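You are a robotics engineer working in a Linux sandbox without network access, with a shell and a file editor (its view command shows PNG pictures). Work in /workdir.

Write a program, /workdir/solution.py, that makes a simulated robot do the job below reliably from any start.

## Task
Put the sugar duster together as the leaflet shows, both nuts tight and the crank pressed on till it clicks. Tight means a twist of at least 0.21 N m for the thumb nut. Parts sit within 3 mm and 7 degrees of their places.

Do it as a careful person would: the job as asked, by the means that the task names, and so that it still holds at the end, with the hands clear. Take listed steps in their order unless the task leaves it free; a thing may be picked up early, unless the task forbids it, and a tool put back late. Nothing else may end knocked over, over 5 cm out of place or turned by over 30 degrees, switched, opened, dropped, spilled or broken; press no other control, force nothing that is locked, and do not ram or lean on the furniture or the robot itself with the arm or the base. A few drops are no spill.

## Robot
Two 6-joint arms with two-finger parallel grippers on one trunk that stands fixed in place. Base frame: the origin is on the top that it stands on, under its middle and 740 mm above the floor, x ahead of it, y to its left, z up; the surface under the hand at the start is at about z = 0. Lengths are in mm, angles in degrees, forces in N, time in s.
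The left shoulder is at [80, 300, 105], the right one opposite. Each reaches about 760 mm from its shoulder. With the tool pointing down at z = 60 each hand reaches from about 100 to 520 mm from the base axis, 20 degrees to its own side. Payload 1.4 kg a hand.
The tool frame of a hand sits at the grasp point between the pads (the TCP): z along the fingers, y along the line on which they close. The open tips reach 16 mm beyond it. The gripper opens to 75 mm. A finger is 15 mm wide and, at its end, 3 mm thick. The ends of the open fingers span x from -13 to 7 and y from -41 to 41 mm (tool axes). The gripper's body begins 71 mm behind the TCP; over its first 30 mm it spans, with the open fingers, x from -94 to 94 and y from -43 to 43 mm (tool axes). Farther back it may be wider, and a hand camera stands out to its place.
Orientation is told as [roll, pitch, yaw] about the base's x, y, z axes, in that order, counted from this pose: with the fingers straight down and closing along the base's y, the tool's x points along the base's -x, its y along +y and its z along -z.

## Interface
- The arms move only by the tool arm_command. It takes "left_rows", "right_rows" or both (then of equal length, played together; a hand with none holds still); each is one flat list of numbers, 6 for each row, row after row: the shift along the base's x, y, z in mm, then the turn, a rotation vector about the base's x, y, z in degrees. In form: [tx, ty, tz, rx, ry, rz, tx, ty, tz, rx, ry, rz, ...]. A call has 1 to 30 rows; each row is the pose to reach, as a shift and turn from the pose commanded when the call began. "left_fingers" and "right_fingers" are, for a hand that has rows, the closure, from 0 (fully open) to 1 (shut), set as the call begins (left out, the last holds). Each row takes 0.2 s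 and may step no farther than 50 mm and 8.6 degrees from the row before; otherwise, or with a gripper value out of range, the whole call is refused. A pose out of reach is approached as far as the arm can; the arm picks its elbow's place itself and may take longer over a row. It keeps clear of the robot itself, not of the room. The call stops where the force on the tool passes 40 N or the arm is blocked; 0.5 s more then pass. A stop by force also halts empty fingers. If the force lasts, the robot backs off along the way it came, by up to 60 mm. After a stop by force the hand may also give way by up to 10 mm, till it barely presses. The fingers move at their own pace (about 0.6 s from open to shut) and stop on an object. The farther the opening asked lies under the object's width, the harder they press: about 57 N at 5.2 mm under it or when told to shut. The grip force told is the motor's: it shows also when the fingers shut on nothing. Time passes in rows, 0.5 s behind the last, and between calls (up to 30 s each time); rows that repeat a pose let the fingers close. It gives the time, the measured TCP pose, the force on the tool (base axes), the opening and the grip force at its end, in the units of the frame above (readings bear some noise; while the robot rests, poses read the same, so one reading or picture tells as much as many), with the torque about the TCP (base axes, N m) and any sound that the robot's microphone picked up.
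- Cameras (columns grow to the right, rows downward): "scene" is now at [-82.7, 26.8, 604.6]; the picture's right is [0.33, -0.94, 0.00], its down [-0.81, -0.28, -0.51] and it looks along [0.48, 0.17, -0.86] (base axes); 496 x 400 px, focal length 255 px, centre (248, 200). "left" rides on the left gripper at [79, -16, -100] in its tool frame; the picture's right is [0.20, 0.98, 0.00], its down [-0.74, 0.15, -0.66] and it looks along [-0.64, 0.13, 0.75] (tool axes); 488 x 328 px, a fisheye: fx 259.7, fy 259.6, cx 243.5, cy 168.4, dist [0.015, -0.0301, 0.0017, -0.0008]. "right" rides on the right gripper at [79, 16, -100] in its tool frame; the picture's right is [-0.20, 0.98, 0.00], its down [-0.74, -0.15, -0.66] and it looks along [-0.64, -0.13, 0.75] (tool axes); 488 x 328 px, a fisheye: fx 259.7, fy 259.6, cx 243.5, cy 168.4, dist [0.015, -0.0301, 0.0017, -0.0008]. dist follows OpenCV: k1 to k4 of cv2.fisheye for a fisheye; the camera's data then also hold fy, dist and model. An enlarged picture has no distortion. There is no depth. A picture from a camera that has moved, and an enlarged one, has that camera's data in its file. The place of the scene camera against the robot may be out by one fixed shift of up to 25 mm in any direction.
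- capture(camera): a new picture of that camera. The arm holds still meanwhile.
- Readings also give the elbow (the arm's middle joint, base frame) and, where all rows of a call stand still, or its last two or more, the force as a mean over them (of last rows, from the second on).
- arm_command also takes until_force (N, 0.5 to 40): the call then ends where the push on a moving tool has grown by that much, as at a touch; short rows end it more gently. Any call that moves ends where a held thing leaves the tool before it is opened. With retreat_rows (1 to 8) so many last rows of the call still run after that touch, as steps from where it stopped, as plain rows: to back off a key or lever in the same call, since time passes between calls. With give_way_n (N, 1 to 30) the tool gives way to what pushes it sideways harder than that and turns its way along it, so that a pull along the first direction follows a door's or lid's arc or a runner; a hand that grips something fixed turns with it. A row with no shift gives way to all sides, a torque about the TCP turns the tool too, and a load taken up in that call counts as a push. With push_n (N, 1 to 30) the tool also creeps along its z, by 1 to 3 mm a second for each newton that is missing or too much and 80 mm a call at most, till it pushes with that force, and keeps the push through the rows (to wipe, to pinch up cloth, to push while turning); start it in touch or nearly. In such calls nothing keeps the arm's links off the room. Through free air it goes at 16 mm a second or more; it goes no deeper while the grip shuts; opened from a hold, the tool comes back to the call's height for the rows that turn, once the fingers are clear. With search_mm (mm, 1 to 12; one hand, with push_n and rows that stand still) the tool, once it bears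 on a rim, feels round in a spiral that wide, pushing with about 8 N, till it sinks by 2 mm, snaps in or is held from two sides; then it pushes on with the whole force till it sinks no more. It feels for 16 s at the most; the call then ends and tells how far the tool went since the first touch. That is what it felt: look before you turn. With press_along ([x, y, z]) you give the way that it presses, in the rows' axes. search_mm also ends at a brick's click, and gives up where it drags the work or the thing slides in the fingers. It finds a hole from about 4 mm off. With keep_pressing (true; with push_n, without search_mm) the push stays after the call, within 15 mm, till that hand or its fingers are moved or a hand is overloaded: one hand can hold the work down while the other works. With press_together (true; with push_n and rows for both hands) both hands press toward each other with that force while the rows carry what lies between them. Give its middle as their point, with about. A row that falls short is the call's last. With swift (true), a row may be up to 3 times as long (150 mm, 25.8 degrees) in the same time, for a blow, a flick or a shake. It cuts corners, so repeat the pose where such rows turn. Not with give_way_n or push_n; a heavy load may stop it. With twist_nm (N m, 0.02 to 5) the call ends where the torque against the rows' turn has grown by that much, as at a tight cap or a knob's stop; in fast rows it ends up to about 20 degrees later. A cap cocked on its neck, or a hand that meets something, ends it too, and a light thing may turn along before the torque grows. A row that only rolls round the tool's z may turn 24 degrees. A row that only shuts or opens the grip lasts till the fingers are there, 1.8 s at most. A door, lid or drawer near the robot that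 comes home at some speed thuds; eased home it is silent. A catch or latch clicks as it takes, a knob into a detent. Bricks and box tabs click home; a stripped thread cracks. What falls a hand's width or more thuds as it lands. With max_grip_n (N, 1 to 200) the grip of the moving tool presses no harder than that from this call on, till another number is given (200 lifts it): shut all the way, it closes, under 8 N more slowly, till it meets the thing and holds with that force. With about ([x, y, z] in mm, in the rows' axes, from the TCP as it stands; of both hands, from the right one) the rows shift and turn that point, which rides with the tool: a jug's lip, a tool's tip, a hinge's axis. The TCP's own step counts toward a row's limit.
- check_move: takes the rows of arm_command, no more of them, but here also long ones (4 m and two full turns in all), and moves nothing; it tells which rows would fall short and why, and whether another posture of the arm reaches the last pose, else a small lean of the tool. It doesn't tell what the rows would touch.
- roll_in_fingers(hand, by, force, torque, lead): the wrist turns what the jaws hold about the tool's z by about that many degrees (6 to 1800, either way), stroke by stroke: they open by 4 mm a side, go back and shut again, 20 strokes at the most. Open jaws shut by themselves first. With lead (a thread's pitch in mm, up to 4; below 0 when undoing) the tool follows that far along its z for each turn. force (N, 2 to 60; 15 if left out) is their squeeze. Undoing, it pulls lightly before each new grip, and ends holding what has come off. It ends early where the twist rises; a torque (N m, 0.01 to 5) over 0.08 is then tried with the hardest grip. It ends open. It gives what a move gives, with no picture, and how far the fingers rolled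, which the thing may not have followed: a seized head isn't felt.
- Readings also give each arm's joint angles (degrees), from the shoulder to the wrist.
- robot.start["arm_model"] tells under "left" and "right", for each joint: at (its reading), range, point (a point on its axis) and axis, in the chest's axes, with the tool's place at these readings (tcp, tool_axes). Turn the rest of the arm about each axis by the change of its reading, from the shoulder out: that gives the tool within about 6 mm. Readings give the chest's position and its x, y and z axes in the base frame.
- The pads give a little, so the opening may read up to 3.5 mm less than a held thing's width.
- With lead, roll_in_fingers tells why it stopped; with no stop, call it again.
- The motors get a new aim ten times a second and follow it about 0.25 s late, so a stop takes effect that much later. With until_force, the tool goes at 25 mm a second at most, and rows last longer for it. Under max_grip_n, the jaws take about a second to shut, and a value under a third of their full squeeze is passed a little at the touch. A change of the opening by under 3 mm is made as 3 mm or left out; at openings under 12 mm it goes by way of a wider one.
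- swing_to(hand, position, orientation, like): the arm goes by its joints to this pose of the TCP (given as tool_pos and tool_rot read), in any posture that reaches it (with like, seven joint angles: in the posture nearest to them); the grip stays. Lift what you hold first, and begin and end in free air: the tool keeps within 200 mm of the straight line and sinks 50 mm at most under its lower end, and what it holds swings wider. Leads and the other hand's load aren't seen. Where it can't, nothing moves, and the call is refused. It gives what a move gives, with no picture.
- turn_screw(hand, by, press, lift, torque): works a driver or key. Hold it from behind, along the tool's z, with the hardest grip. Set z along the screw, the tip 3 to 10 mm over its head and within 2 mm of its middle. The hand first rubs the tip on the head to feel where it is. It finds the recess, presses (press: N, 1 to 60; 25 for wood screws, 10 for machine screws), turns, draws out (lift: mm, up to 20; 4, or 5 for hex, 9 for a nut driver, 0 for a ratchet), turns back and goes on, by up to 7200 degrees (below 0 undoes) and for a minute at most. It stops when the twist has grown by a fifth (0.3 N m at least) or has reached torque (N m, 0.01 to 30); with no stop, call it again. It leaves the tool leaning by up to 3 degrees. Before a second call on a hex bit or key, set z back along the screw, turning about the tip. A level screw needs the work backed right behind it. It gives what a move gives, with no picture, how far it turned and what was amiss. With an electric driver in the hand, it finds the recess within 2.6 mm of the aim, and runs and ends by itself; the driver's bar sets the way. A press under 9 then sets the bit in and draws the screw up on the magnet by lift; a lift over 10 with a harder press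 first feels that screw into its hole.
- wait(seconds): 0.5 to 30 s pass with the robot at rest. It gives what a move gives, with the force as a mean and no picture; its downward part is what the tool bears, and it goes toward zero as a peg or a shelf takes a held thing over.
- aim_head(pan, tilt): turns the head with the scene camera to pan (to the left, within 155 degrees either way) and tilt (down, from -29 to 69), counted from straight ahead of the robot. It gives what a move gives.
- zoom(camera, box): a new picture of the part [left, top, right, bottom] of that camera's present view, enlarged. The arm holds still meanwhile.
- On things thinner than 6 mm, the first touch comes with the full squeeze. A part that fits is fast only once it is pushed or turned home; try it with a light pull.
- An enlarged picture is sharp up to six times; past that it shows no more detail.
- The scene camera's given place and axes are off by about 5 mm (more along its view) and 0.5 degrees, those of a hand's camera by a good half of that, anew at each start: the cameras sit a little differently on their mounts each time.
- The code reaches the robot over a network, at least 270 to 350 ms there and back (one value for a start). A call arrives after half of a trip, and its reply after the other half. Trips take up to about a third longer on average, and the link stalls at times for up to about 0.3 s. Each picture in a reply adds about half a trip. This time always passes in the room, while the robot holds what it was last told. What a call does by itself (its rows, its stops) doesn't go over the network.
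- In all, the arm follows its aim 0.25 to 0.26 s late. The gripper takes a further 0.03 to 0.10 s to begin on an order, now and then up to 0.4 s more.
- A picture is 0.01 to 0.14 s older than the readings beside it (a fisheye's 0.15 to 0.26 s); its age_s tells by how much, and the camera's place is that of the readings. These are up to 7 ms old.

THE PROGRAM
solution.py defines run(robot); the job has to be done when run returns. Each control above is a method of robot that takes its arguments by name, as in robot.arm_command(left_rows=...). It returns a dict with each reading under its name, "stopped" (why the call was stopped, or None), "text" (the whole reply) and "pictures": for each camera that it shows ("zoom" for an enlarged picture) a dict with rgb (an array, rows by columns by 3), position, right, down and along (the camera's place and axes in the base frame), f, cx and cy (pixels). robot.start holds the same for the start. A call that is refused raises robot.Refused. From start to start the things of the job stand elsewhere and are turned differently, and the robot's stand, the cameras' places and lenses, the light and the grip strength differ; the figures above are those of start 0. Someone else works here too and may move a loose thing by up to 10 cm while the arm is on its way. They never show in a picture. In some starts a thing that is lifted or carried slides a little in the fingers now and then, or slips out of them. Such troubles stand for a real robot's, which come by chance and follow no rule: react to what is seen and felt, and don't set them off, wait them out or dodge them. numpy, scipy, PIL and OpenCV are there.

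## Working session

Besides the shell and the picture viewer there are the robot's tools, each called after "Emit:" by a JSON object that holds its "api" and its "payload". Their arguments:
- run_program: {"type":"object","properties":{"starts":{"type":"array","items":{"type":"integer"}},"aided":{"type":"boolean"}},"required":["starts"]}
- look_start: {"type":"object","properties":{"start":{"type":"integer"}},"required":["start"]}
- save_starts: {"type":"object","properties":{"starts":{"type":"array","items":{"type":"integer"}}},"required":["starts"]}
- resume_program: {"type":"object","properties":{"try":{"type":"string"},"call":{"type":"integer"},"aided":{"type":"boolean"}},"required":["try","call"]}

Start 0 reads:
time_s: 0.0
left_tool_pos: [398.1, 294.4, 124.4]
left_tool_rot: [-0.6, 0.6, 0.2]
left_wrist_force: [-0.1, -0.1, -0.3]
left_wrist_torque: [0.0, -0.05, 0.0]
left_opening: 75.0
left_grasp_force: 0.1
left_joint angles: [0.6, 25.3, 0.0, 73.8, 81.4, 89.4, 0.8]
left_elbow: [193.0, 299.0, 344.1]
right_tool_pos: [399.0, -294.4, 127.6]
right_tool_rot: [0.7, 0.9, -0.2]
right_wrist_force: [0.5, -0.4, 0.6]
right_wrist_torque: [0.02, 0.03, -0.01]
right_opening: 75.0
right_grasp_force: 0.0
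right_joint angles: [0.5, 26.0, 0.0, 72.1, 82.8, 89.3, 0.7]
right_elbow: [196.0, -299.0, 342.0]
chest position: [-0.1, -0.1, 105.2]
chest axes: [[1.0, 0.0, 0.0], [0.0, 1.0, 0.0], [0.0, 0.0, 1.0]]
head pan, tilt: [19.1, 59.4]
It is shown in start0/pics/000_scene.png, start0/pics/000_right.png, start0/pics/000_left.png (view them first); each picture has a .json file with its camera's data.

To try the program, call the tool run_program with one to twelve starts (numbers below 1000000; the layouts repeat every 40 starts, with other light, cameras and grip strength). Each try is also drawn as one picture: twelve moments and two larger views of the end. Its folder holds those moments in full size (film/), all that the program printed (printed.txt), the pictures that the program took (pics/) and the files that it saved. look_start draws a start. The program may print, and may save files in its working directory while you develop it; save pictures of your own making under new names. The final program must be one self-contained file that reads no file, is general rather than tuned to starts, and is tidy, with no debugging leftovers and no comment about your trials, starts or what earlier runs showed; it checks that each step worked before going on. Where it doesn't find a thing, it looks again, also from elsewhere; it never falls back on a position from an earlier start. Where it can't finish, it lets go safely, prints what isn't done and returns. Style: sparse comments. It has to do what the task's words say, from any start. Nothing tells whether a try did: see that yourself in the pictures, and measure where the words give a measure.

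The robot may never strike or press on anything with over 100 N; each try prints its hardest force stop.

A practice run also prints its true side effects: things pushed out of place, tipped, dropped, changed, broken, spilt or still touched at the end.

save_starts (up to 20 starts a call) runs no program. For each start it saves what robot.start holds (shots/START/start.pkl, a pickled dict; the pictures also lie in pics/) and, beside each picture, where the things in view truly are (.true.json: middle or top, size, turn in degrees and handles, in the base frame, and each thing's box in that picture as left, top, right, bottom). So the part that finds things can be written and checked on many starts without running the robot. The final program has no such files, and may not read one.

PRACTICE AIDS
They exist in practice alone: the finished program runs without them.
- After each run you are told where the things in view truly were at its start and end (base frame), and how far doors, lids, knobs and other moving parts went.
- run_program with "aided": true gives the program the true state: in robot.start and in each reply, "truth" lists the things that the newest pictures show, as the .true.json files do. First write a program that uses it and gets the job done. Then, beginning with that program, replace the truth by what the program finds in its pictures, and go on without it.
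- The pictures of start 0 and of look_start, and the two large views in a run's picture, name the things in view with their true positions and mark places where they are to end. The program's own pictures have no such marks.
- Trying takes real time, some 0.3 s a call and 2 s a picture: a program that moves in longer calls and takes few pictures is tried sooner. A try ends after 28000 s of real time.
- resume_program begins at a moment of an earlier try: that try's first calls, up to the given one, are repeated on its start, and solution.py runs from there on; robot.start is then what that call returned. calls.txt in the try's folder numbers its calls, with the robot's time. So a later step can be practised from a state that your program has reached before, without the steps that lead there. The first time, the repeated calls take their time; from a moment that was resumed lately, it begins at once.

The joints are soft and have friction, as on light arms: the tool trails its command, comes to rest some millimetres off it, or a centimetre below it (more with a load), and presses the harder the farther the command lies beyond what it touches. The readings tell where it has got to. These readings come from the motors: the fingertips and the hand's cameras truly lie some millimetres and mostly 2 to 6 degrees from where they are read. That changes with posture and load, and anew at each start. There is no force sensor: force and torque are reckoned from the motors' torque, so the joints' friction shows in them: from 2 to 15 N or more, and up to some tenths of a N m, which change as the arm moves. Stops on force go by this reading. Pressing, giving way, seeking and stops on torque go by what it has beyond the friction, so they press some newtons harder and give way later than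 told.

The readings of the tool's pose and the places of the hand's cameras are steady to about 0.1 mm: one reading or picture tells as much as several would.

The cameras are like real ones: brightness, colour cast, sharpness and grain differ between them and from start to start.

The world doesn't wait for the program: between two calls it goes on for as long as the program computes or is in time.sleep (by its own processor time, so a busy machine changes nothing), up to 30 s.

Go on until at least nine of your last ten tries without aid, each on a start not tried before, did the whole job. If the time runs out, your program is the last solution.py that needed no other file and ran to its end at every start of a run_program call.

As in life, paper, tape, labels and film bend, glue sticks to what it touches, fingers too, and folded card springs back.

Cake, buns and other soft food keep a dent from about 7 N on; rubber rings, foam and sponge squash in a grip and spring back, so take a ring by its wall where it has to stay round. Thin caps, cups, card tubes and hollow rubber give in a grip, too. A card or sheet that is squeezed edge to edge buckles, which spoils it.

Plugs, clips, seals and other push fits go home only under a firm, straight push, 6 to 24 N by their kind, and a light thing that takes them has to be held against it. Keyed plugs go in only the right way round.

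```bash
cd /workdir; ls -laR . | head -60; cat start0/pics/*.json; nproc; free -g; python3 -c "import numpy, scipy, cv2, PIL; print(numpy.__version__, scipy.__version__, cv2.__version__, PIL.__version__)"
```

```text
.:
total 16
drwxr-xr-x  4 agent agent 4096 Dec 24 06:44 .
drwxr-xr-x 22 root  root  4096 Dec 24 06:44 ..
drwxr-xr-x  2 agent agent 4096 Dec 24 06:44 pics
drwxr-xr-x  3 agent agent 4096 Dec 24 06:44 start0

./pics:
total 8
drwxr-xr-x 2 agent agent 4096 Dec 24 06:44 .
drwxr-xr-x 4 agent agent 4096 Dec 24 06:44 ..

./start0:
total 12
drwxr-xr-x 3 agent agent 4096 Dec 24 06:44 .
drwxr-xr-x 4 agent agent 4096 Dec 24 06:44 ..
drwxr-xr-x 2 agent agent 4096 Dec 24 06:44 pics

./start0/pics:
total 720
drwxr-xr-x 2 agent agent   4096 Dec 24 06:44 .
drwxr-xr-x 3 agent agent   4096 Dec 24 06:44 ..
-rw-r--r-- 1 agent agent    269 Jan  1  1970 000_left.json
-rw-r--r-- 1 agent agent 203424 Jan  1  1970 000_left.png
-rw-r--r-- 1 agent agent    273 Jan  1  1970 000_right.json
-rw-r--r-- 1 agent agent 218330 Jan  1  1970 000_right.png
-rw-r--r-- 1 agent agent    194 Jan  1  1970 000_scene.json
-rw-r--r-- 1 agent agent 290515 Jan  1  1970 000_scene.png
{"position": [320.6, 278.4, 224.8], "right": [-0.2065, 0.9784, -0.01], "down": [0.7448, 0.1638, 0.6469], "along": [0.6345, 0.1262, -0.7626], "f": 259.7, "cx": 243.5, "cy": 168.4, "fy": 259.6, "dist": [0.015, -0.0301, 0.0017, -0.0008], "model": "fisheye", "age_s": 0.24}{"position": [322.6, -279.4, 228.6], "right": [0.2073, 0.9783, 0.0072], "down": [0.7487, -0.1634, 0.6425], "along": [0.6297, -0.1278, -0.7662], "f": 259.7, "cx": 243.5, "cy": 168.4, "fy": 259.6, "dist": [0.015, -0.0301, 0.0017, -0.0008], "model": "fisheye", "age_s": 0.232}{"position": [-82.7, 26.8, 604.6], "right": [0.3279, -0.9447, 0.0], "down": [-0.8135, -0.2824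, -0.5084], "along": [0.4803, 0.1667, -0.8611], "f": 255.0, "cx": 248.0, "cy": 200.0, "age_s": 0.081}2
               total        used        free      shared  buff/cache   available
Mem:               3           0           3           0           0           3
Swap:              0           0           0
2.3.5 1.16.1 4.12.0 12.3.0
```

View /workdir/start0/pics/000_scene.png

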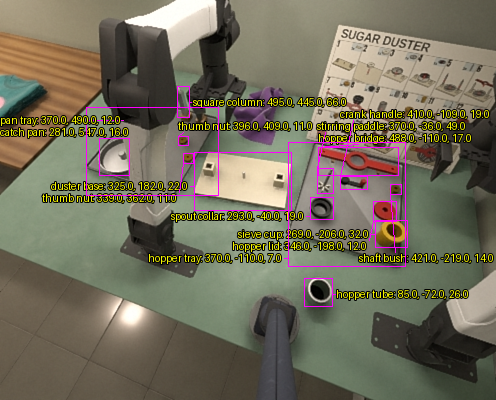

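View /workdir/start0/pics/000_right.png

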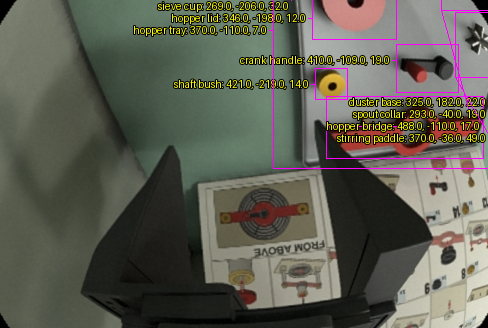

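View /workdir/start0/pics/000_left.png

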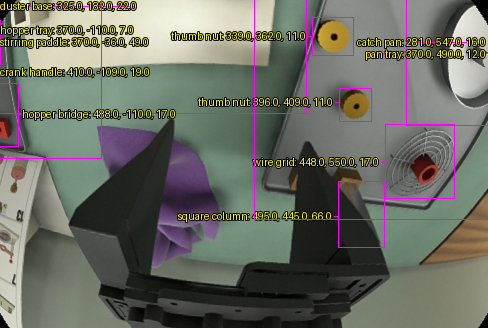

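```bash
cd /workdir; cat > solution.py <<'EOF'
import pickle
def run(robot):
    print({k:(v if k!='pictures' else list(v)) for k,v in robot.start.items()})
    r=robot.aim_head(pan=-15,tilt=40)
    print(r['text'])
    r=robot.capture(camera='scene')
    print(r['text'])
    for box in ([150,100,350,260],[150,100,250,180],[250,100,350,180],[150,180,250,260],[250,180,350,260]):
        r=robot.zoom(camera='scene',box=box)
        print(r['text'])
EOF
```

```text
(no output)
```

Emit:
{"api": "run_program", "payload": {"starts": [0], "aided": true}}

```text
start 0: the program ran to its end; ended at 4 s after 7 calls; force stops 0; side effects: none; picture: runs/001_start0/film.png
truly, at the start (base frame, mm): duster base middle [325.0, 182.0, 22.0], turned -82.0 degrees; catch pan middle [281.0, 547.0, 16.0], turned -149.0 degrees; wire grid middle [448.0, 550.0, 17.0], turned -90.0 degrees; hopper bridge middle [488.0, -110.0, 17.0], turned -90.0 degrees; square column middle [495.0, 445.0, 66.0], turned -90.0 degrees; spout collar middle [293.0, -40.0, 19.0], turned -40.0 degrees; hopper tube middle [85.0, -72.0, 26.0], turned -3.0 degrees; sieve cup middle [269.0, -206.0, 32.0], turned 77.0 degrees; stirring paddle middle [370.0, -36.0, 49.0], turned 116.0 degrees; hopper lid middle [346.0, -198.0, 12.0], turned -6.0 degrees; shaft bush middle [421.0, -219.0, 14.0], turned 152.0 degrees; thumb nut middle [339.0, 362.0, 11.0], turned -135.0 degrees; thumb nut middle [396.0, 409.0, 11.0], turned 28.0 degrees; crank handle middle [410.0, -109.0, 19.0], turned -90.0 degrees; hopper tray middle [370.0, -110.0, 7.0], turned -90.0 degrees; pan tray middle [370.0, 490.0, 12.0], turned -90.0 degrees
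truly, at the end (base frame, mm): duster base middle [325.0, 182.0, 22.0], turned -82.0 degrees; catch pan middle [281.0, 547.0, 16.0], turned -149.0 degrees; wire grid middle [448.0, 550.0, 17.0], turned -90.0 degrees; hopper bridge middle [488.0, -110.0, 17.0], turned -90.0 degrees; square column middle [495.0, 445.0, 66.0], turned -90.0 degrees; square column middle [495.0, 390.0, 66.0], turned -90.0 degrees; spout collar middle [293.0, -40.0, 19.0], turned -40.0 degrees; hopper tube middle [85.0, -72.0, 26.0], turned -3.0 degrees; sieve cup middle [269.0, -206.0, 32.0], turned 77.0 degrees; stirring paddle middle [370.0, -36.0, 49.0], turned 116.0 degrees; hopper lid middle [346.0, -198.0, 12.0], turned -6.0 degrees; shaft bush middle [421.0, -219.0, 14.0], turned 152.0 degrees; thumb nut middle [339.0, 362.0, 11.0], turned -135.0 degrees; thumb nut middle [396.0, 409.0, 11.0], turned 28.0 degrees; crank handle middle [410.0, -109.0, 19.0], turned -90.0 degrees; hopper tray middle [370.0, -110.0, 7.0], turned -90.0 degrees
, 'centre': [370.0, 490.0, 12.0], 'size': [290.0, 320.0, 24.0], 'yaw': -90.0, 'tilt': 0, 'foot_top_z': [0.0, 24.0]}], 'pictures': ['scene', 'right', 'left'], 'arm_model': {'left': {'at': [0.56, 25.32, 0.0, 73.79, 81.44, 89.38, 0.78], 'range': [[-148.0, 173.0], [-88.0, 118.0], [0.0, 0.0], [2.0, 175.0], [-88.0, 88.0], [2.0, 178.0], [-118.0, 118.0]], 'point': [[60.0, 300.0, -40.9], [80.0, 299.8, 0.0], [80.0, 299.8, 0.0], [192.9, 298.7, 238.7], [444.3, 296.2, 259.1], [483.1, 295.9, 184.7], [443.2, 295.9, 149.8]], 'axis': [[0.0, 0.0, -1.0], [0.0097, 1.0, 0.0], [0.0, 0.0, 0.0], [0.0097, 1.0, 0.0], [0.0097, 1.0, 0.0], [0.9999, -0.0097, -0.0097], [0.0098, 0.0107, 0.9999]], 'slides': [False, False, False, False, False, False, False], 'tcp': [398.0, 294.3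, 19.3], 'tool_axes': [[-0.9999, -0.0039, 0.0098], [-0.004, 0.9999, -0.0107], [-0.0098, -0.0107, -0.9999]]}, 'right': {'at': [0.49, 26.01, 0.0, 72.09, 82.81, 89.29, 0.74], 'range': [[-148.0, 173.0], [-88.0, 118.0], [0.0, 0.0], [2.0, 175.0], [-88.0, 88.0], [2.0, 178.0], [-118.0, 118.0]], 'point': [[60.0, -300.0, -40.9], [80.0, -299.8, 0.0], [80.0, -299.8, 0.0], [195.8, -298.8, 237.3], [446.8, -296.7, 262.2], [485.1, -296.3, 187.6], [445.0, -296.3, 152.9]], 'axis': [[0.0, 0.0, 1.0], [-0.0086, 1.0, 0.0], [0.0, 0.0, 0.0], [-0.0086, 1.0, 0.0], [-0.0086, 1.0, 0.0], [-0.9998, -0.0086, 0.0159], [-0.016, 0.0122, -0.9998]], 'slides': [False, False, False, False, False, False, False], 'tcp': [398.9, -294.5, 22.6], 'tool_axes': [[-0.9999, 0.0043, 0.0161], [0.0045, 0.9999, 0.0121], [-0.016, 0.0122, -0.9998]]}}}
time_s: 1.6
left_tool_pos: [398.1, 294.1, 124.4]
left_tool_rot: [-0.6, 0.5, 0.2]
left_wrist_force: [0.0, -0.3, 0.6]
left_wrist_torque: [0.01, 0.0, 0.0]
left_opening: 75.0
left_grasp_force: 0.0
left_joint angles: [0.6, 25.3, 0.0, 73.8, 81.4, 89.4, 0.8]
left_elbow: [193.0, 299.0, 344.1]
right_tool_pos: [399.0, -294.1, 127.7]
right_tool_rot: [0.7, 0.9, -0.2]
right_wrist_force: [0.5, 0.8, 0.5]
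right_wrist_torque: [0.0, 0.0, 0.02]
right_opening: 75.0
right_grasp_force: 0.0
right_joint angles: [0.5, 26.0, 0.0, 72.1, 82.8, 89.3, 0.7]
right_elbow: [196.0, -299.0, 342.0]
chest position: [-0.1, -0.1, 105.2]
chest axes: [[1.0, 0.0, 0.0], [0.0, 1.0, 0.0], [0.0, 0.0, 1.0]]
head pan, tilt: [-15.0, 40.0]
taken
2.48 times; it has an f, cx and cy of its own
4.96 times; it has an f, cx and cy of its own
4.96 times; it has an f, cx and cy of its own
4.96 times; it has an f, cx and cy of its own
4.96 times; it has an f, cx and cy of its own
```

Emit:
{"api": "save_starts", "payload": {"starts": [0,1,2,3,4,5,6,7,8,9,10,11,12,13,14,15,16,17,18,19]}}

```text
shots/0: start.pkl, pics/000_scene.true.json, pics/000_right.true.json, pics/000_left.true.json
shots/1: start.pkl, pics/000_scene.true.json, pics/000_right.true.json, pics/000_left.true.json
shots/2: start.pkl, pics/000_scene.true.json, pics/000_right.true.json, pics/000_left.true.json
shots/3: start.pkl, pics/000_scene.true.json, pics/000_right.true.json, pics/000_left.true.json
shots/4: start.pkl, pics/000_scene.true.json, pics/000_right.true.json, pics/000_left.true.json
shots/5: start.pkl, pics/000_scene.true.json, pics/000_right.true.json, pics/000_left.true.json
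shots/6: start.pkl, pics/000_scene.true.json, pics/000_right.true.json, pics/000_left.true.json
shots/7: start.pkl, pics/000_scene.true.json, pics/000_right.true.json, pics/000_left.true.json
shots/8: start.pkl, pics/000_scene.true.json, pics/000_right.true.json, pics/000_left.true.json
shots/9: start.pkl, pics/000_scene.true.json, pics/000_right.true.json, pics/000_left.true.json
shots/10: start.pkl, pics/000_scene.true.json, pics/000_right.true.json, pics/000_left.true.json
shots/11: start.pkl, pics/000_scene.true.json, pics/000_right.true.json, pics/000_left.true.json
shots/12: start.pkl, pics/000_scene.true.json, pics/000_right.true.json, pics/000_left.true.json
shots/13: start.pkl, pics/000_scene.true.json, pics/000_right.true.json, pics/000_left.true.json
shots/14: start.pkl, pics/000_scene.true.json, pics/000_right.true.json, pics/000_left.true.json
shots/15: start.pkl, pics/000_scene.true.json, pics/000_right.true.json, pics/000_left.true.json
shots/16: start.pkl, pics/000_scene.true.json, pics/000_right.true.json, pics/000_left.true.json
shots/17: start.pkl, pics/000_scene.true.json, pics/000_right.true.json, pics/000_left.true.json
shots/18: start.pkl, pics/000_scene.true.json, pics/000_right.true.json, pics/000_left.true.json
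shots/19: start.pkl, pics/000_scene.true.json, pics/000_right.true.json, pics/000_left.true.json
```

```bash
cd /workdir; ls -R runs | head -50; cat runs/001_start0/calls.txt; head -c 6000 runs/001_start0/printed.txt; echo; cat shots/0/pics/000_scene.true.json
```

```text
runs:
001_start0

runs/001_start0:
calls.txt
film
film.png
pics
printed.txt
solution.py

runs/001_start0/film:
00_0s.png
01_0s.png
02_0s.png
03_2s.png
04_2s.png
05_2s.png
06_2s.png
07_2s.png
08_2s.png
09_4s.png
10_4s.png
11_4s.png

runs/001_start0/pics:
000_left.json
000_left.png
000_right.json
000_right.png
000_scene.json
000_scene.png
002_scene.json
002_scene.png
003_zoom.json
003_zoom.png
004_zoom.json
004_zoom.png
005_zoom.json
005_zoom.png
006_zoom.json
006_zoom.png
007_zoom.json
007_zoom.png
1 1.6 s aim_head
2 1.9 s capture
3 2.3 s zoom
4 2.8 s zoom
5 3.2 s zoom
6 3.7 s zoom
7 4.1 s zoom
{'stopped': None, 'text': 'time_s: 0.0\nleft_tool_pos: [398.1, 294.4, 124.4]\nleft_tool_rot: [-0.6, 0.6, 0.2]\nleft_wrist_force: [-0.1, -0.1, -0.3]\nleft_wrist_torque: [0.0, -0.05, 0.0]\nleft_opening: 75.0\nleft_grasp_force: 0.1\nleft_joint angles: [0.6, 25.3, 0.0, 73.8, 81.4, 89.4, 0.8]\nleft_elbow: [193.0, 299.0, 344.1]\nright_tool_pos: [399.0, -294.4, 127.6]\nright_tool_rot: [0.7, 0.9, -0.2]\nright_wrist_force: [0.5, -0.4, 0.6]\nright_wrist_torque: [0.02, 0.03, -0.01]\nright_opening: 75.0\nright_grasp_force: 0.0\nright_joint angles: [0.5, 26.0, 0.0, 72.1, 82.8, 89.3, 0.7]\nright_elbow: [196.0, -299.0, 342.0]\nchest position: [-0.1, -0.1, 105.2]\nchest axes: [[1.0, 0.0, 0.0], [0.0, 1.0, 0.0], [0.0, 0.0, 1.0]]\nhead pan, tilt: [19.1, 59.4]', 'time_s': 0.0, 'left_tool_pos': [398.1, 294.4, 124.4], 'left_tool_rot': [-0.6, 0.6, 0.2], 'left_wrist_force': [-0.1, -0.1, -0.3], 'left_wrist_torque': [0.0, -0.05, 0.0], 'left_opening':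 75.0, 'left_grasp_force': 0.1, 'left_joint angles': [0.6, 25.3, 0.0, 73.8, 81.4, 89.4, 0.8], 'left_elbow': [193.0, 299.0, 344.1], 'right_tool_pos': [399.0, -294.4, 127.6], 'right_tool_rot': [0.7, 0.9, -0.2], 'right_wrist_force': [0.5, -0.4, 0.6], 'right_wrist_torque': [0.02, 0.03, -0.01], 'right_opening': 75.0, 'right_grasp_force': 0.0, 'right_joint angles': [0.5, 26.0, 0.0, 72.1, 82.8, 89.3, 0.7], 'right_elbow': [196.0, -299.0, 342.0], 'chest position': [-0.1, -0.1, 105.2], 'chest axes': [[1.0, 0.0, 0.0], [0.0, 1.0, 0.0], [0.0, 0.0, 1.0]], 'head pan, tilt': [19.1, 59.4], 'truth': [{'name': 'duster base', 'centre': [325.0, 182.0, 22.0], 'size': [250.0, 150.0, 44.0], 'yaw': -82.0, 'tilt': 0, 'foot_top_z': [0.0, 44.0]}, {'name': 'catch pan', 'centre': [281.0, 547.0, 16.0], 'size': [132.0, 129.0, 24.0], 'yaw': -149.0, 'tilt': 0, 'foot_top_z': [4.0, 28.0]}, {'name': 'wire grid', 'centre': [448.0, 550.0, 17.0], 'size': [114.0, 114.0, 26.0], 'yaw': -90.0, 'tilt': 0, 'foot_top_z': [4.0, 30.0]}, {'name': 'hopper bridge', 'centre': [488.0, -110.0, 17.0], 'size': [224.0, 62.0, 10.0], 'yaw': -90.0, 'tilt': 0, 'foot_top_z': [12.0, 22.0]}, {'name': 'square column', 'centre': [495.0, 445.0, 66.0], 'size': [16.0, 16.0, 124.0], 'yaw': -90.0, 'tilt': 0, 'foot_top_z': [4.0, 128.0]}, {'name': 'spout collar', 'centre': [293.0, -40.0, 19.0], 'size': [56.0, 56.0, 30.0], 'yaw': -40.0, 'tilt': 0, 'foot_top_z': [4.0, 34.0]}, {'name': 'hopper tube', 'centre': [85.0, -72.0, 26.0], 'size': [48.0, 47.0, 52.0], 'yaw': -3.0, 'tilt': 0, 'foot_top_z': [0.0, 52.0]}, {'name': 'sieve cup', 'centre': [269.0, -206.0, 32.0], 'size': [54.0, 53.0, 55.0], 'yaw': 77.0, 'tilt': 0, 'foot_top_z': [4.0, 59.0]}, {'name': 'stirring paddle', 'centre': [370.0, -36.0, 49.0], 'size': [34.0, 30.0, 89.0], 'yaw': 116.0, 'tilt':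 0, 'foot_top_z': [4.0, 93.0]}, {'name': 'hopper lid', 'centre': [346.0, -198.0, 12.0], 'size': [54.0, 54.0, 16.0], 'yaw': -6.0, 'tilt': 0, 'foot_top_z': [4.0, 20.0]}, {'name': 'shaft bush', 'centre': [421.0, -219.0, 14.0], 'size': [24.0, 23.0, 20.0], 'yaw': 152.0, 'tilt': 0, 'foot_top_z': [4.0, 24.0]}, {'name': 'thumb nut', 'centre': [339.0, 362.0, 11.0], 'size': [28.0, 27.0, 14.0], 'yaw': -135.0, 'tilt': 0, 'foot_top_z': [4.0, 18.0]}, {'name': 'thumb nut', 'centre': [396.0, 409.0, 11.0], 'size': [28.0, 27.0, 14.0], 'yaw': 28.0, 'tilt': 0, 'foot_top_z': [4.0, 18.0]}, {'name': 'crank handle', 'centre': [410.0, -109.0, 19.0], 'size': [64.0, 22.0, 30.0], 'yaw': -90.0, 'tilt': 0, 'foot_top_z': [4.0, 34.0]}, {'name': 'hopper tray', 'centre': [370.0, -110.0, 7.0], 'size': [270.0, 320.0, 13.0], 'yaw': -90.0, 'tilt': 0, 'foot_top_z': [0.0, 13.0]}, {'name': 'pan tray', 'centre': [370.0, 490.0, 12.0], 'size': [290.0, 320.0, 24.0], 'yaw': -90.0, 'tilt': 0, 'foot_top_z': [0.0, 24.0]}], 'pictures': ['scene', 'right', 'left'], 'arm_model': {'left': {'at': [0.56, 25.32, 0.0, 73.79, 81.44, 89.38, 0.78], 'range': [[-148.0, 173.0], [-88.0, 118.0], [0.0, 0.0], [2.0, 175.0], [-88.0, 88.0], [2.0, 178.0], [-118.0, 118.0]], 'point': [[60.0, 300.0, -40.9], [80.0, 299.8, 0.0], [80.0, 299.8, 0.0], [192.9, 298.7, 238.7], [444.3, 296.2, 259.1], [483.1, 295.9, 184.7], [443.2, 295.9, 149.8]], 'axis': [[0.0, 0.0, -1.0], [0.0097, 1.0, 0.0], [0.0, 0.0, 0.0], [0.0097, 1.0, 0.0], [0.0097, 1.0, 0.0], [0.9999, -0.0097, -0.0097], [0.0098, 0.0107, 0.9999]], 'slides': [False, False, False, False, False, False, False], 'tcp': [398.0, 294.3, 19.3], 'tool_axes': [[-0.9999, -0.0039, 0.0098], [-0.004, 0.9999, -0.0107], [-0.0098, -0.0107, -0.9999]]}, 'right': {'at': [0.49, 26.01, 0.0, 72.09, 82.81, 89.29, 0.74], 'range':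 [[-148.0, 173.0], [-88.0, 118.0], [0.0, 0.0], [2.0, 175.0], [-88.0, 88.0], [2.0, 178.0], [-118.0, 118.0]], 'point': [[60.0, -300.0, -40.9], [80.0, -299.8, 0.0], [80.0, -299.8, 0.0], [195.8, -298.8, 237.3], [446.8, -296.7, 262.2], [485.1, -296.3, 187.6], [445.0, -296.3, 152.9]], 'axis': [[0.0, 0.0, 1.0], [-0.0086, 1.0, 0.0], [0.0, 0.0, 0.0], [-0.0086, 1.0, 0.0], [-0.0086, 1.0, 0.0], [-0.9998, -0.0086, 0.0159], [-0.016, 0.0122, -0.9998]], 'slides': [False, False, False, False, False, False, False], 'tcp': [398.9, -294.5, 22.6], 'tool_axes': [[-0.9999, 0.0043, 0.0161], [0.0045, 0.9999, 0.0121], [-0.016, 0.0122, -0.9998]]}}}
time_s: 1.6
left_tool_pos: [398.1, 294.1, 124.4]
left_tool_rot: [-0.6, 0.5, 0.2]
left_wrist_force: [0.0, -0.3, 0.6]
left_wrist_torque: [0.01, 0.0, 0.0]
left_opening: 75.0
left_grasp_force: 0.0
left_joint angles: [0.6, 25.3, 0.0, 73.8, 81.4, 89.4, 0.8]
left_elbow: [193.0, 299.0, 344.1]
right_tool_pos: [399.0, -294.1, 127.7]
right_tool_rot: [0.7, 0.9, -0.2]
right_wrist_force: [0.5, 0.8, 0.5]
right_wrist_torque: [0.0, 0.0, 0.02]
right_opening: 75.0
right_grasp_force: 0.0
right_joint angles: [0.5, 26.0, 0.0, 72.1, 82.8, 89.3, 0.7]
right_elbow: [196.0, -299.0, 342.0]
chest position: [-0.1, -0.1, 105.2]
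chest axes: [[1.0, 0.0, 0.0], [0.0, 1.0, 0.0], [0.0, 0.0, 1.0]]
head pan, tilt: [-15.0, 40.0]
taken
2.48 times; it has an f, cx and cy of its own
4.96 times; it has an f, cx and cy of its own
4.96 times; it has an f,
{"time_s": 0.0, "things": [{"name": "duster base", "centre": [325.0, 182.0, 22.0], "size": [250.0, 150.0, 44.0], "yaw": -82.0, "tilt": 0, "foot_top_z": [0.0, 44.0], "box": [194, 152, 291, 210]}, {"name": "catch pan", "centre": [281.0, 547.0, 16.0], "size": [132.0, 129.0, 24.0], "yaw": -149.0, "tilt": 0, "foot_top_z": [4.0, 28.0], "box": [99, 138, 129, 175]}, {"name": "wire grid", "centre": [448.0, 550.0, 17.0], "size": [114.0, 114.0, 26.0], "yaw": -90.0, "tilt": 0, "foot_top_z": [4.0, 30.0]}, {"name": "hopper bridge", "centre": [488.0, -110.0, 17.0], "size": [224.0, 62.0, 10.0], "yaw": -90.0, "tilt": 0, "foot_top_z": [12.0, 22.0], "box": [318, 147, 398, 175]}, {"name": "square column", "centre": [495.0, 445.0, 66.0], "size": [16.0, 16.0, 124.0], "yaw": -90.0, "tilt": 0, "foot_top_z": [4.0, 128.0], "box": [177, 86, 189, 117]}, {"name": "spout collar", "centre": [293.0, -40.0, 19.0], "size": [56.0, 56.0, 30.0], "yaw": -40.0, "tilt": 0, "foot_top_z": [4.0, 34.0], "box": [310, 197, 333, 219]}, {"name": "hopper tube", "centre": [85.0, -72.0, 26.0], "size": [48.0, 47.0, 52.0], "yaw": -3.0, "tilt": 0, "foot_top_z": [0.0, 52.0], "box": [304, 278, 332, 306]}, {"name": "sieve cup", "centre": [269.0, -206.0, 32.0], "size": [54.0, 53.0, 55.0], "yaw": 77.0, "tilt": 0, "foot_top_z": [4.0, 59.0], "box": [375, 220, 407, 247]}, {"name": "stirring paddle", "centre": [370.0, -36.0, 49.0], "size": [34.0, 30.0, 89.0], "yaw": 116.0, "tilt": 0, "foot_top_z": [4.0, 93.0], "box": [317, 168, 333, 193]}, {"name": "hopper lid", "centre": [346.0, -198.0, 12.0], "size": [54.0, 54.0, 16.0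], "yaw": -6.0, "tilt": 0, "foot_top_z": [4.0, 20.0], "box": [373, 201, 396, 221]}, {"name": "shaft bush", "centre": [421.0, -219.0, 14.0], "size": [24.0, 23.0, 20.0], "yaw": 152.0, "tilt": 0, "foot_top_z": [4.0, 24.0], "box": [390, 184, 401, 194]}, {"name": "thumb nut", "centre": [339.0, 362.0, 11.0], "size": [28.0, 27.0, 14.0], "yaw": -135.0, "tilt": 0, "foot_top_z": [4.0, 18.0], "box": [183, 153, 193, 163]}, {"name": "thumb nut", "centre": [396.0, 409.0, 11.0], "size": [28.0, 27.0, 14.0], "yaw": 28.0, "tilt": 0, "foot_top_z": [4.0, 18.0], "box": [178, 136, 188, 145]}, {"name": "crank handle", "centre": [410.0, -109.0, 19.0], "size": [64.0, 22.0, 30.0], "yaw": -90.0, "tilt": 0, "foot_top_z": [4.0, 34.0], "box": [340, 176, 367, 189]}, {"name": "hopper tray", "centre": [370.0, -110.0, 7.0], "size": [270.0, 320.0, 13.0], "yaw": -90.0, "tilt": 0, "foot_top_z": [0.0, 13.0], "box": [288, 142, 405, 266]}, {"name": "pan tray", "centre": [370.0, 490.0, 12.0], "size": [290.0, 320.0, 24.0], "yaw": -90.0, "tilt": 0, "foot_top_z": [0.0, 24.0], "box": [86, 107, 218, 195]}]}
```

View /workdir/runs/001_start0/film.png

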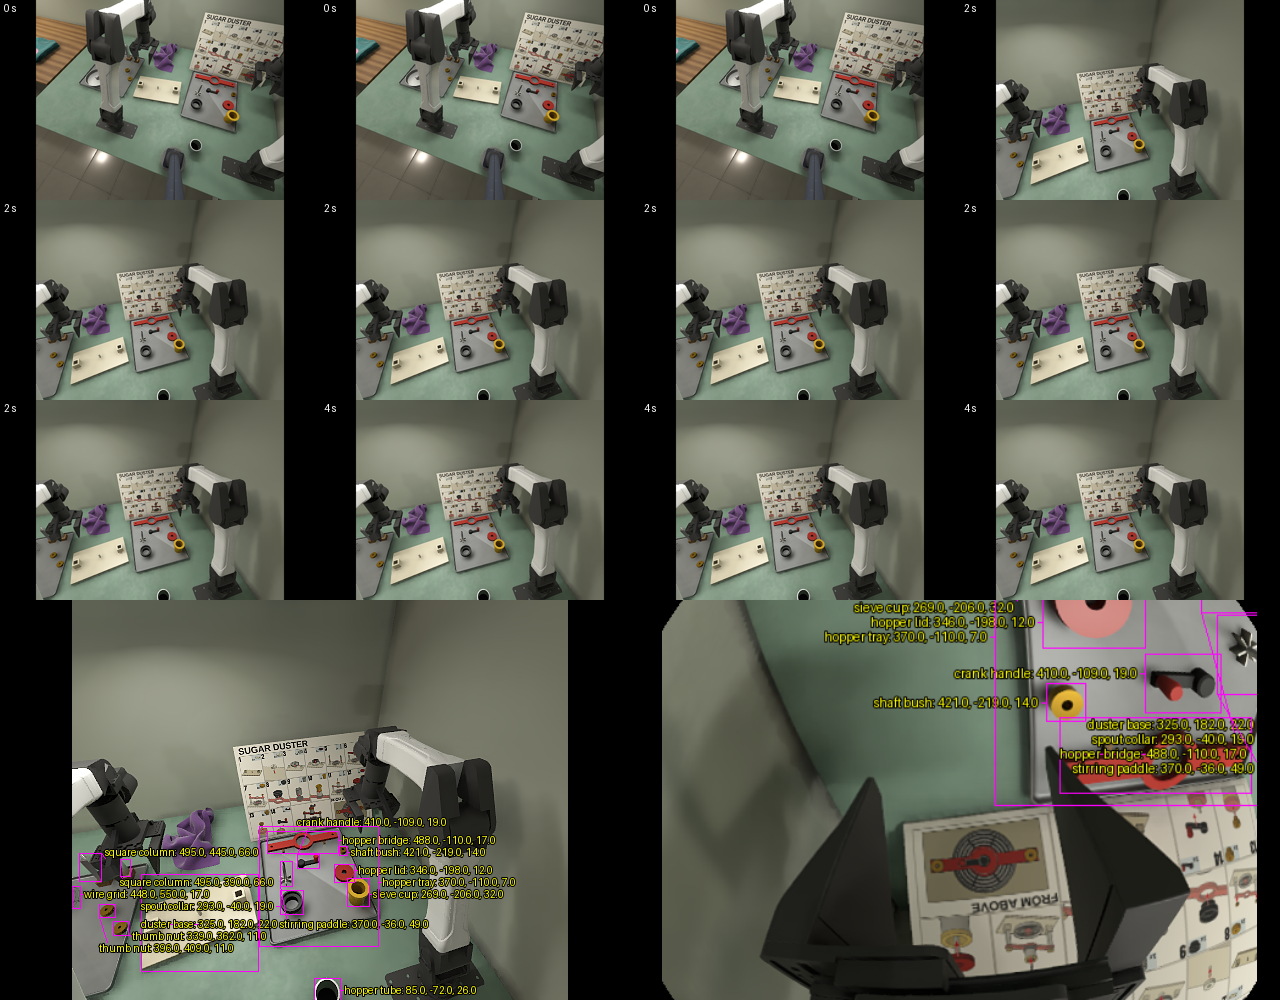

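View /workdir/runs/001_start0/pics/003_zoom.png

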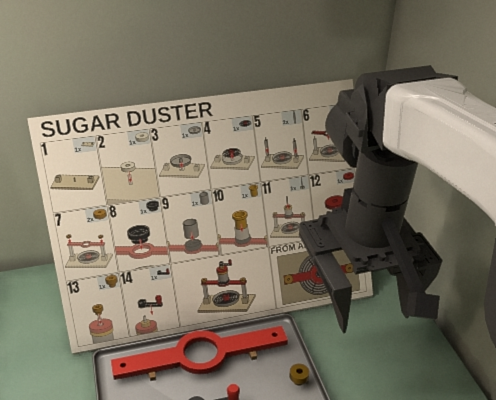

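```bash
cd /workdir; python3 - <<'EOF'
from PIL import Image
W=Image.new('RGB',(496*4,400*3))
for i in range(12):
    W.paste(Image.open(f'shots/{i}/pics/000_scene.png').convert('RGB'),((i%4)*496,(i//4)*400))
W.save('m1.png')
EOF
python3 - <<'EOF'
import json,glob,pickle
for s in range(20):
    d={}
    for f in glob.glob(f'/workdir/shots/{s}/pics/*.true.json'):
        for t in json.load(open(f))['things']:
            d[(t['name'],tuple(t['centre']))]=t
    st=pickle.load(open(f'/workdir/shots/{s}/start.pkl','rb'))
    print('==',s,st['head pan, tilt'],st['left_tool_pos'],st['right_tool_pos'],st['chest position'])
    print('; '.join(f"{t['name']} {[int(c) for c in t['centre']]} {t['yaw']:.0f}" for k,t in sorted(d.items())))
EOF
```

```text
== 0 [19.1, 59.4] [398.1, 294.4, 124.4] [399.0, -294.4, 127.6] [-0.1, -0.1, 105.2]
catch pan [281, 547, 16] -149; crank handle [410, -109, 19] -90; duster base [325, 182, 22] -82; hopper bridge [488, -110, 17] -90; hopper lid [346, -198, 12] -6; hopper tray [370, -110, 7] -90; hopper tube [85, -72, 26] -3; pan tray [370, 490, 12] -90; shaft bush [421, -219, 14] 152; sieve cup [269, -206, 32] 77; spout collar [293, -40, 19] -40; square column [495, 445, 66] -90; stirring paddle [370, -36, 49] 116; thumb nut [339, 362, 11] -135; thumb nut [396, 409, 11] 28; wire grid [448, 550, 17] -90
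== 1 [6.5, 57.0] [398.0, 294.1, 118.8] [398.2, -294.8, 124.9] [0.1, 0.1, 104.7]
bearing ring [272, 264, 9] -169; catch pan [292, 450, 16] -90; crank handle [427, -180, 19] 86; duster base [346, 91, 22] -98; hopper bridge [488, -210, 17] -90; hopper lid [343, -203, 12] 125; hopper tube [145, -144, 26] 131; shaft bush [356, -278, 14] -178; sieve cup [254, -250, 32] -13; spout collar [164, -352, 15] -79; square column [495, 290, 66] -90; square column [495, 345, 66] -90; stirring paddle [361, -126, 49] -126; thumb nut [325, 320, 11] -90; thumb nut [368, 310, 11] 107; wire grid [448, 450, 17] -90
== 2 [21.3, 50.9] [397.2, 294.5, 114.4] [398.2, -294.0, 121.6] [0.3, -0.0, 105.0]
catch pan [276, 547, 16] 33; crank handle [416, -184, 19] -54; duster base [321, 183, 22] -102; hopper bridge [488, -110, 17] -90; hopper lid [335, -110, 12] -90; hopper tray [370, -110, 7] -90; hopper tube [241, -156, 30] 93; pan tray [370, 490, 12] -90; shaft bush [360, -181, 14] 28; sieve cup [161, -74, 28] 77; spout collar [258, -25, 19] -90; square column [495, 445, 66] -90; stirring paddle [419, -53, 49] 19; thumb nut [327, 387, 11] -143; thumb nut [426, 409, 11] 29; wire grid [448, 550, 17] -90
== 3 [7.0, 59.1] [397.7, 294.6, 117.7] [398.2, -294.6, 122.3] [0.0, 0.0, 105.0]
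bearing ring [170, 285, 5] 141; catch pan [300, 431, 16] -101; crank handle [407, -156, 19] -71; duster base [353, 97, 22] -89; hopper bridge [488, -210, 17] -90; hopper lid [333, -198, 12] 81; hopper tube [177, -322, 26] -166; shaft bush [425, -279, 14] -70; sieve cup [103, -130, 28] 90; spout collar [304, -379, 15] 44; square column [501, 346, 66] -89; square column [502, 291, 66] -89; stirring paddle [352, -97, 49] -84; thumb nut [332, 320, 11] -89; thumb nut [445, 362, 11] -179; wire grid [453, 451, 17] -89
== 4 [-7.3, 54.1] [397.2, 294.0, 108.1] [398.2, -294.8, 129.6] [0.0, -0.1, 105.1]
bearing ring [138, 154, 5] 18; catch pan [292, 350, 16] -90; crank handle [405, -409, 19] -44; duster base [373, -40, 22] 175; hopper bridge [488, -310, 17] -90; hopper lid [317, -399, 12] -100; hopper tube [136, -415, 26] 136; shaft bush [321, -460, 10] 85; sieve cup [146, -227, 28] -177; spout collar [258, -225, 19] -90; square column [495, 190, 66] -90; square column [495, 245, 66] -90; stirring paddle [333, -207, 49] 31; thumb nut [349, 194, 11] -113; thumb nut [411, 230, 11] -41; wire grid [448, 350, 17] -90
== 5 [-3.1, 59.9] [388.3, 219.6, 114.4] [398.9, -294.9, 122.0] [0.1, -0.2, 105.1]Traceback (most recent call last):
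  File "<stdin>", line 9, in <module>
  File "<stdin>", line 9, in <genexpr>
KeyError: 'yaw'
```

```bash
cd /workdir; python3 - <<'EOF'
import json,glob,pickle
for s in range(5,20):
    d={}
    for f in glob.glob(f'/workdir/shots/{s}/pics/*.true.json'):
        for t in json.load(open(f))['things']:
            d[(t['name'],tuple(t.get('centre',())))]=t
    st=pickle.load(open(f'/workdir/shots/{s}/start.pkl','rb'))
    print('==',s,st['head pan, tilt'],st['left_tool_pos'],st['right_tool_pos'],st['chest position'])
    print('; '.join(f"{t['name']} {[int(c) for c in t['centre']]} {t.get('yaw')}"+(f" TILT {t.get('tilt')}" if t.get('tilt') else '') for k,t in sorted(d.items())))
EOF
cat > solution.py <<'EOF'
import numpy as np
def run(robot):
    rows=[]
    for i in range(1,7): rows+=[-25*i,-25*i,20*i,0,0,0]
    r=robot.arm_command(right_rows=rows)
    print(r['text'])
    print(list(r['pictures']))
    r=robot.aim_head(pan=-10,tilt=35)
    r=robot.capture(camera='scene')
    p=r['pictures']['scene']
    print({k:v for k,v in p.items() if k!='rgb'})
    for y in (150,185,220):
      for x in (150,190,230,270):
        r=robot.zoom(camera='scene',box=[x,y,x+62,y+50])
    print({k:v for k,v in r['pictures']['zoom'].items() if k!='rgb'})
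EOF
```

```text
== 5 [-3.1, 59.9] [388.3, 219.6, 114.4] [398.9, -294.9, 122.0] [0.1, -0.2, 105.1]
bearing ring [94, -71, 5] -149.0; catch pan [100, 100, 16] -45.0; crank handle [545, -257, 19] 127.0; duster base [374, -134, 22] -51.0; hopper bridge [706, -228, 17] -45.0; hopper lid [598, -336, 12] -45.0; hopper tube [642, -518, 26] 122.0; napkin [553, 94, 21] None; shaft bush [505, -279, 14] 136.0; sieve cup [437, -438, 28] 134.0; square column [318, 170, 66] -45.0; square column [357, 131, 66] -45.0; stirring paddle [695, -366, 49] -53.0; thumb nut [216, 32, 11] -45.0; thumb nut [252, 60, 11] 91.0; wire grid [211, 211, 17] -45.0
== 6 [-26.1, 59.7] [397.7, 294.5, 115.1] [186.2, -629.7, 117.8] [-0.0, -0.0, 105.2]
bearing ring [174, 55, 5] -154.0; catch pan [292, 150, 16] -90.0; crank handle [412, -548, 19] 133.0; duster base [376, -213, 22] -108.0; hopper bridge [488, -510, 17] -90.0; hopper lid [335, -510, 12] -90.0; hopper tube [97, -495, 26] -143.0; shaft bush [323, -577, 14] 127.0; sieve cup [107, -634, 28] 103.0; spout collar [257, -555, 19] -15.0; square column [495, -10, 66] -90.0; square column [495, 45, 66] -90.0; stirring paddle [419, -465, 49] -119.0; thumb nut [341, 8, 11] -9.0; thumb nut [434, 46, 11] 148.0; wire grid [448, 150, 17] -90.0
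== 7 [19.9, 56.2] [397.0, 295.0, 114.1] [397.9, -294.5, 121.7] [-0.1, 0.0, 104.8]
bearing ring [300, 391, 9] 132.0; catch pan [283, 529, 16] -86.0; crank handle [395, -108, 19] 72.0; duster base [390, 173, 22] 178.0; hopper bridge [488, -110, 17] -90.0; hopper lid [335, -110, 12] -90.0; hopper tube [114, -92, 26] 178.0; pan tray [364, 474, 12] -86.0; shaft bush [295, 14, 14] -83.0; sieve cup [132, -176, 28] -23.0; spout collar [236, -52, 19] -3.0; square column [492, 437, 66] -86.0; stirring paddle [335, -25, 49] -90.0; thumb nut [361, 353, 11] -63.0; thumb nut [402, 441, 11] -70.0; wire grid [439, 539, 17] -86.0
== 8 [12.5, 60.6] [397.0, 294.6, 121.8] [397.3, -295.0, 125.8] [0.1, -0.2, 105.2]
catch pan [292, 450, 16] -90.0; crank handle [300, -110, 19] 104.0; duster base [344, 93, 22] -92.0; hopper bridge [488, -210, 17] -90.0; hopper lid [335, -210, 12] -90.0; hopper tray [370, -210, 7] -90.0; hopper tube [258, -210, 30] -90.0; shaft bush [390, -246, 14] 0.0; sieve cup [258, -295, 32] -90.0; spout collar [124, -141, 15] 42.0; square column [495, 290, 66] -90.0; square column [495, 345, 66] -90.0; stirring paddle [235, -110, 49] -45.0; thumb nut [330, 286, 11] 127.0; thumb nut [338, 343, 11] 9.0; wire grid [448, 450, 17] -90.0
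== 9 [16.2, 54.5] [189.9, 525.5, 123.6] [397.0, -294.8, 121.8] [-0.1, 0.1, 104.9]
bearing ring [220, 393, 9] -26.0; catch pan [293, 553, 16] -94.0; crank handle [409, -85, 19] -133.0; duster base [369, 190, 22] 21.0; hopper bridge [488, -110, 17] -90.0; hopper lid [335, -110, 12] -90.0; hopper tube [145, -195, 26] -159.0; shaft bush [417, -189, 14] 114.0; sieve cup [132, -37, 28] 31.0; spout collar [258, -25, 19] -90.0; square column [485, 380, 66] -94.0; square column [489, 435, 66] -94.0; stirring paddle [334, -44, 49] -115.0; thumb nut [359, 419, 11] 95.0; thumb nut [420, 420, 11] -115.0; wire grid [449, 543, 17] -94.0
== 10 [9.2, 55.2] [246.7, 487.9, 110.1] [397.6, -295.0, 122.3] [-0.0, 0.1, 105.1]
bearing ring [169, 368, 5] -75.0; catch pan [292, 450, 16] -90.0; crank handle [404, -242, 19] 115.0; duster base [380, 93, 22] -139.0; hopper bridge [488, -210, 17] -90.0; hopper lid [326, -205, 12] -117.0; hopper tube [93, -136, 26] -134.0; shaft bush [424, -144, 14] -39.0; sieve cup [234, -303, 32] 58.0; spout collar [258, -125, 19] -90.0; square column [495, 290, 66] -90.0; square column [495, 345, 66] -90.0; stirring paddle [362, -123, 49] -144.0; thumb nut [347, 295, 11] -87.0; thumb nut [455, 350, 11] -26.0; wire grid [448, 450, 17] -90.0
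== 11 [12.4, 64.6] [397.7, 294.0, 114.6] [398.9, -295.3, 122.0] [0.2, -0.2, 105.0]
bearing ring [150, 548, 5] 95.0; catch pan [292, 550, 16] -90.0; crank handle [410, -109, 19] -90.0; duster base [326, 188, 22] -77.0; hopper bridge [488, -110, 17] -90.0; hopper lid [351, -137, 12] -91.0; hopper tray [370, -110, 7] -90.0; hopper tube [122, -157, 26] -128.0; shaft bush [362, -198, 14] -23.0; sieve cup [287, -268, 28] -31.0; spout collar [136, -29, 15] -72.0; square column [495, 445, 66] -90.0; stirring paddle [364, -8, 49] 160.0; thumb nut [340, 405, 11] -72.0; thumb nut [428, 409, 11] -127.0; wire grid [447, 560, 17] 98.0
== 12 [-21.4, 60.4] [397.6, 295.2, 114.2] [186.3, -629.6, 117.2] [-0.0, 0.1, 105.0]
bearing ring [263, 39, 9] -16.0; catch pan [267, 173, 16] 156.0; crank handle [410, -509, 19] -90.0; duster base [395, -209, 22] 156.0; hopper bridge [488, -510, 17] -90.0; hopper lid [335, -510, 12] -90.0; hopper tube [76, -552, 26] -20.0; shaft bush [430, -614, 14] -82.0; sieve cup [257, -547, 32] 4.0; spout collar [150, -429, 15] 152.0; square column [467, -6, 66] -91.0; square column [468, 49, 66] -91.0; stirring paddle [367, -398, 49] 73.0; thumb nut [344, 53, 11] 99.0; thumb nut [349, -15, 11] -57.0; wire grid [423, 155, 17] -91.0
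== 13 [9.5, 61.9] [228.7, 502.5, 114.0] [397.6, -295.3, 122.0] [-0.1, -0.1, 105.0]
bearing ring [118, 425, 5] -96.0; catch pan [246, 500, 16] -86.0; crank handle [371, -171, 19] 115.0; duster base [286, 144, 22] -93.0; hopper bridge [438, -160, 17] -90.0; hopper lid [285, -160, 12] -90.0; hopper tube [121, -129, 26] 172.0; shaft bush [319, -235, 14] 24.0; sieve cup [223, -320, 28] -38.0; spout collar [29, -111, 15] -76.0; square column [456, 408, 66] -86.0; square column [459, 353, 66] -86.0; stirring paddle [318, -47, 49] -29.0; thumb nut [320, 387, 11] -152.0; thumb nut [388, 402, 11] 103.0; wire grid [402, 510, 17] -86.0
== 14 [5.3, 57.6] [397.5, 294.2, 114.1] [398.3, -294.9, 121.9] [-0.0, 0.0, 105.1]
bearing ring [181, 304, 5] -168.0; catch pan [292, 450, 16] -90.0; crank handle [407, -226, 19] -49.0; duster base [299, 74, 22] -87.0; hopper bridge [488, -210, 17] -90.0; hopper lid [335, -210, 12] -90.0; hopper tube [67, -118, 26] 124.0; shaft bush [370, -292, 14] 177.0; sieve cup [291, -370, 28] 8.0; spout collar [258, -125, 19] -90.0; square column [495, 290, 66] -90.0; square column [495, 345, 66] -90.0; stirring paddle [335, -125, 49] -90.0; thumb nut [375, 299, 11] -173.0; thumb nut [399, 352, 11] 48.0; wire grid [448, 450, 17] -90.0
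== 15 [-28.6, 57.1] [397.2, 294.8, 115.9] [397.6, -294.5, 122.0] [-0.2, -0.1, 105.1]
bearing ring [127, -2, 5] -29.0; catch pan [242, 100, 16] -90.0; crank handle [360, -559, 19] -90.0; duster base [346, -217, 22] 176.0; hopper bridge [438, -560, 17] -90.0; hopper lid [282, -638, 12] 145.0; hopper tube [43, -673, 26] 134.0; shaft bush [288, -709, 10] -105.0; sieve cup [47, -520, 28] -148.0; spout collar [215, -515, 19] 71.0; square column [445, -60, 66] -90.0; square column [445, -5, 66] -90.0; stirring paddle [363, -492, 49] 92.0; thumb nut [281, -11, 11] -139.0; thumb nut [295, -63, 11] -43.0; wire grid [398, 100, 17] -90.0
== 16 [18.6, 60.7] [396.9, 294.2, 114.2] [398.1, -295.3, 121.9] [-0.3, -0.1, 105.1]
bearing ring [106, 494, 5] 116.0; catch pan [299, 538, 16] -90.0; crank handle [410, -109, 19] -90.0; duster base [354, 178, 22] -98.0; hopper bridge [488, -110, 17] -90.0; hopper lid [344, -81, 12] 6.0; hopper tube [258, -110, 30] -90.0; shaft bush [405, -259, 10] -161.0; sieve cup [144, -140, 28] -78.0; spout collar [234, -27, 19] -42.0; square column [501, 377, 66] -90.0; square column [501, 432, 66] -90.0; stirring paddle [350, 5, 49] 115.0; thumb nut [331, 408, 11] -90.0; thumb nut [386, 437, 11] 42.0; wire grid [455, 538, 17] -90.0
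== 17 [-25.0, 49.6] [398.9, 295.3, 113.8] [186.6, -630.3, 117.4] [-0.1, -0.0, 105.1]
bearing ring [265, 13, 9] 41.0; catch pan [298, 163, 16] -94.0; crank handle [410, -509, 19] -90.0; duster base [362, -180, 22] -174.0; hopper bridge [488, -510, 17] -90.0; hopper lid [335, -510, 12] -90.0; hopper tube [142, -526, 26] -180.0; shaft bush [359, -657, 10] -108.0; sieve cup [52, -571, 28] -158.0; spout collar [124, -426, 15] -18.0; square column [491, -9, 66] -94.0; square column [494, 46, 66] -94.0; stirring paddle [351, -589, 49] -85.0; thumb nut [370, 23, 11] 166.0; thumb nut [439, 34, 11] 14.0; wire grid [442, 137, 17] 177.0
== 18 [21.5, 54.1] [186.8, 526.7, 123.7] [397.4, -294.8, 122.2] [0.1, -0.1, 105.1]
bearing ring [123, 414, 5] -168.0; catch pan [292, 550, 16] -90.0; crank handle [323, -20, 19] -66.0; duster base [373, 187, 22] -148.0; hopper bridge [488, -110, 17] -90.0; hopper lid [335, -110, 12] -90.0; hopper tube [258, -110, 30] -90.0; shaft bush [324, -230, 14] 179.0; sieve cup [127, -98, 28] 174.0; spout collar [258, -25, 19] -90.0; square column [495, 390, 66] -90.0; square column [495, 445, 66] -90.0; stirring paddle [400, -39, 49] -77.0; thumb nut [342, 400, 11] -169.0; thumb nut [343, 449, 11] -89.0; wire grid [448, 550, 17] -90.0
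== 19 [11.9, 53.9] [397.9, 293.7, 124.4] [398.5, -295.8, 126.5] [0.1, 0.1, 105.1]
catch pan [299, 442, 16] -88.0; crank handle [397, -169, 19] -66.0; duster base [349, 85, 22] -86.0; hopper bridge [488, -210, 17] -90.0; hopper lid [316, -226, 12] 84.0; hopper tube [138, -184, 26] 153.0; pan tray [379, 384, 12] -88.0; shaft bush [406, -258, 14] 76.0; sieve cup [242, -211, 32] -14.0; spout collar [258, -125, 19] -90.0; square column [505, 343, 66] -88.0; square column [507, 288, 66] -88.0; stirring paddle [335, -125, 49] -90.0; thumb nut [389, 315, 11] 56.0; thumb nut [460, 332, 11] -16.0; wire grid [455, 447, 17] -88.0
```

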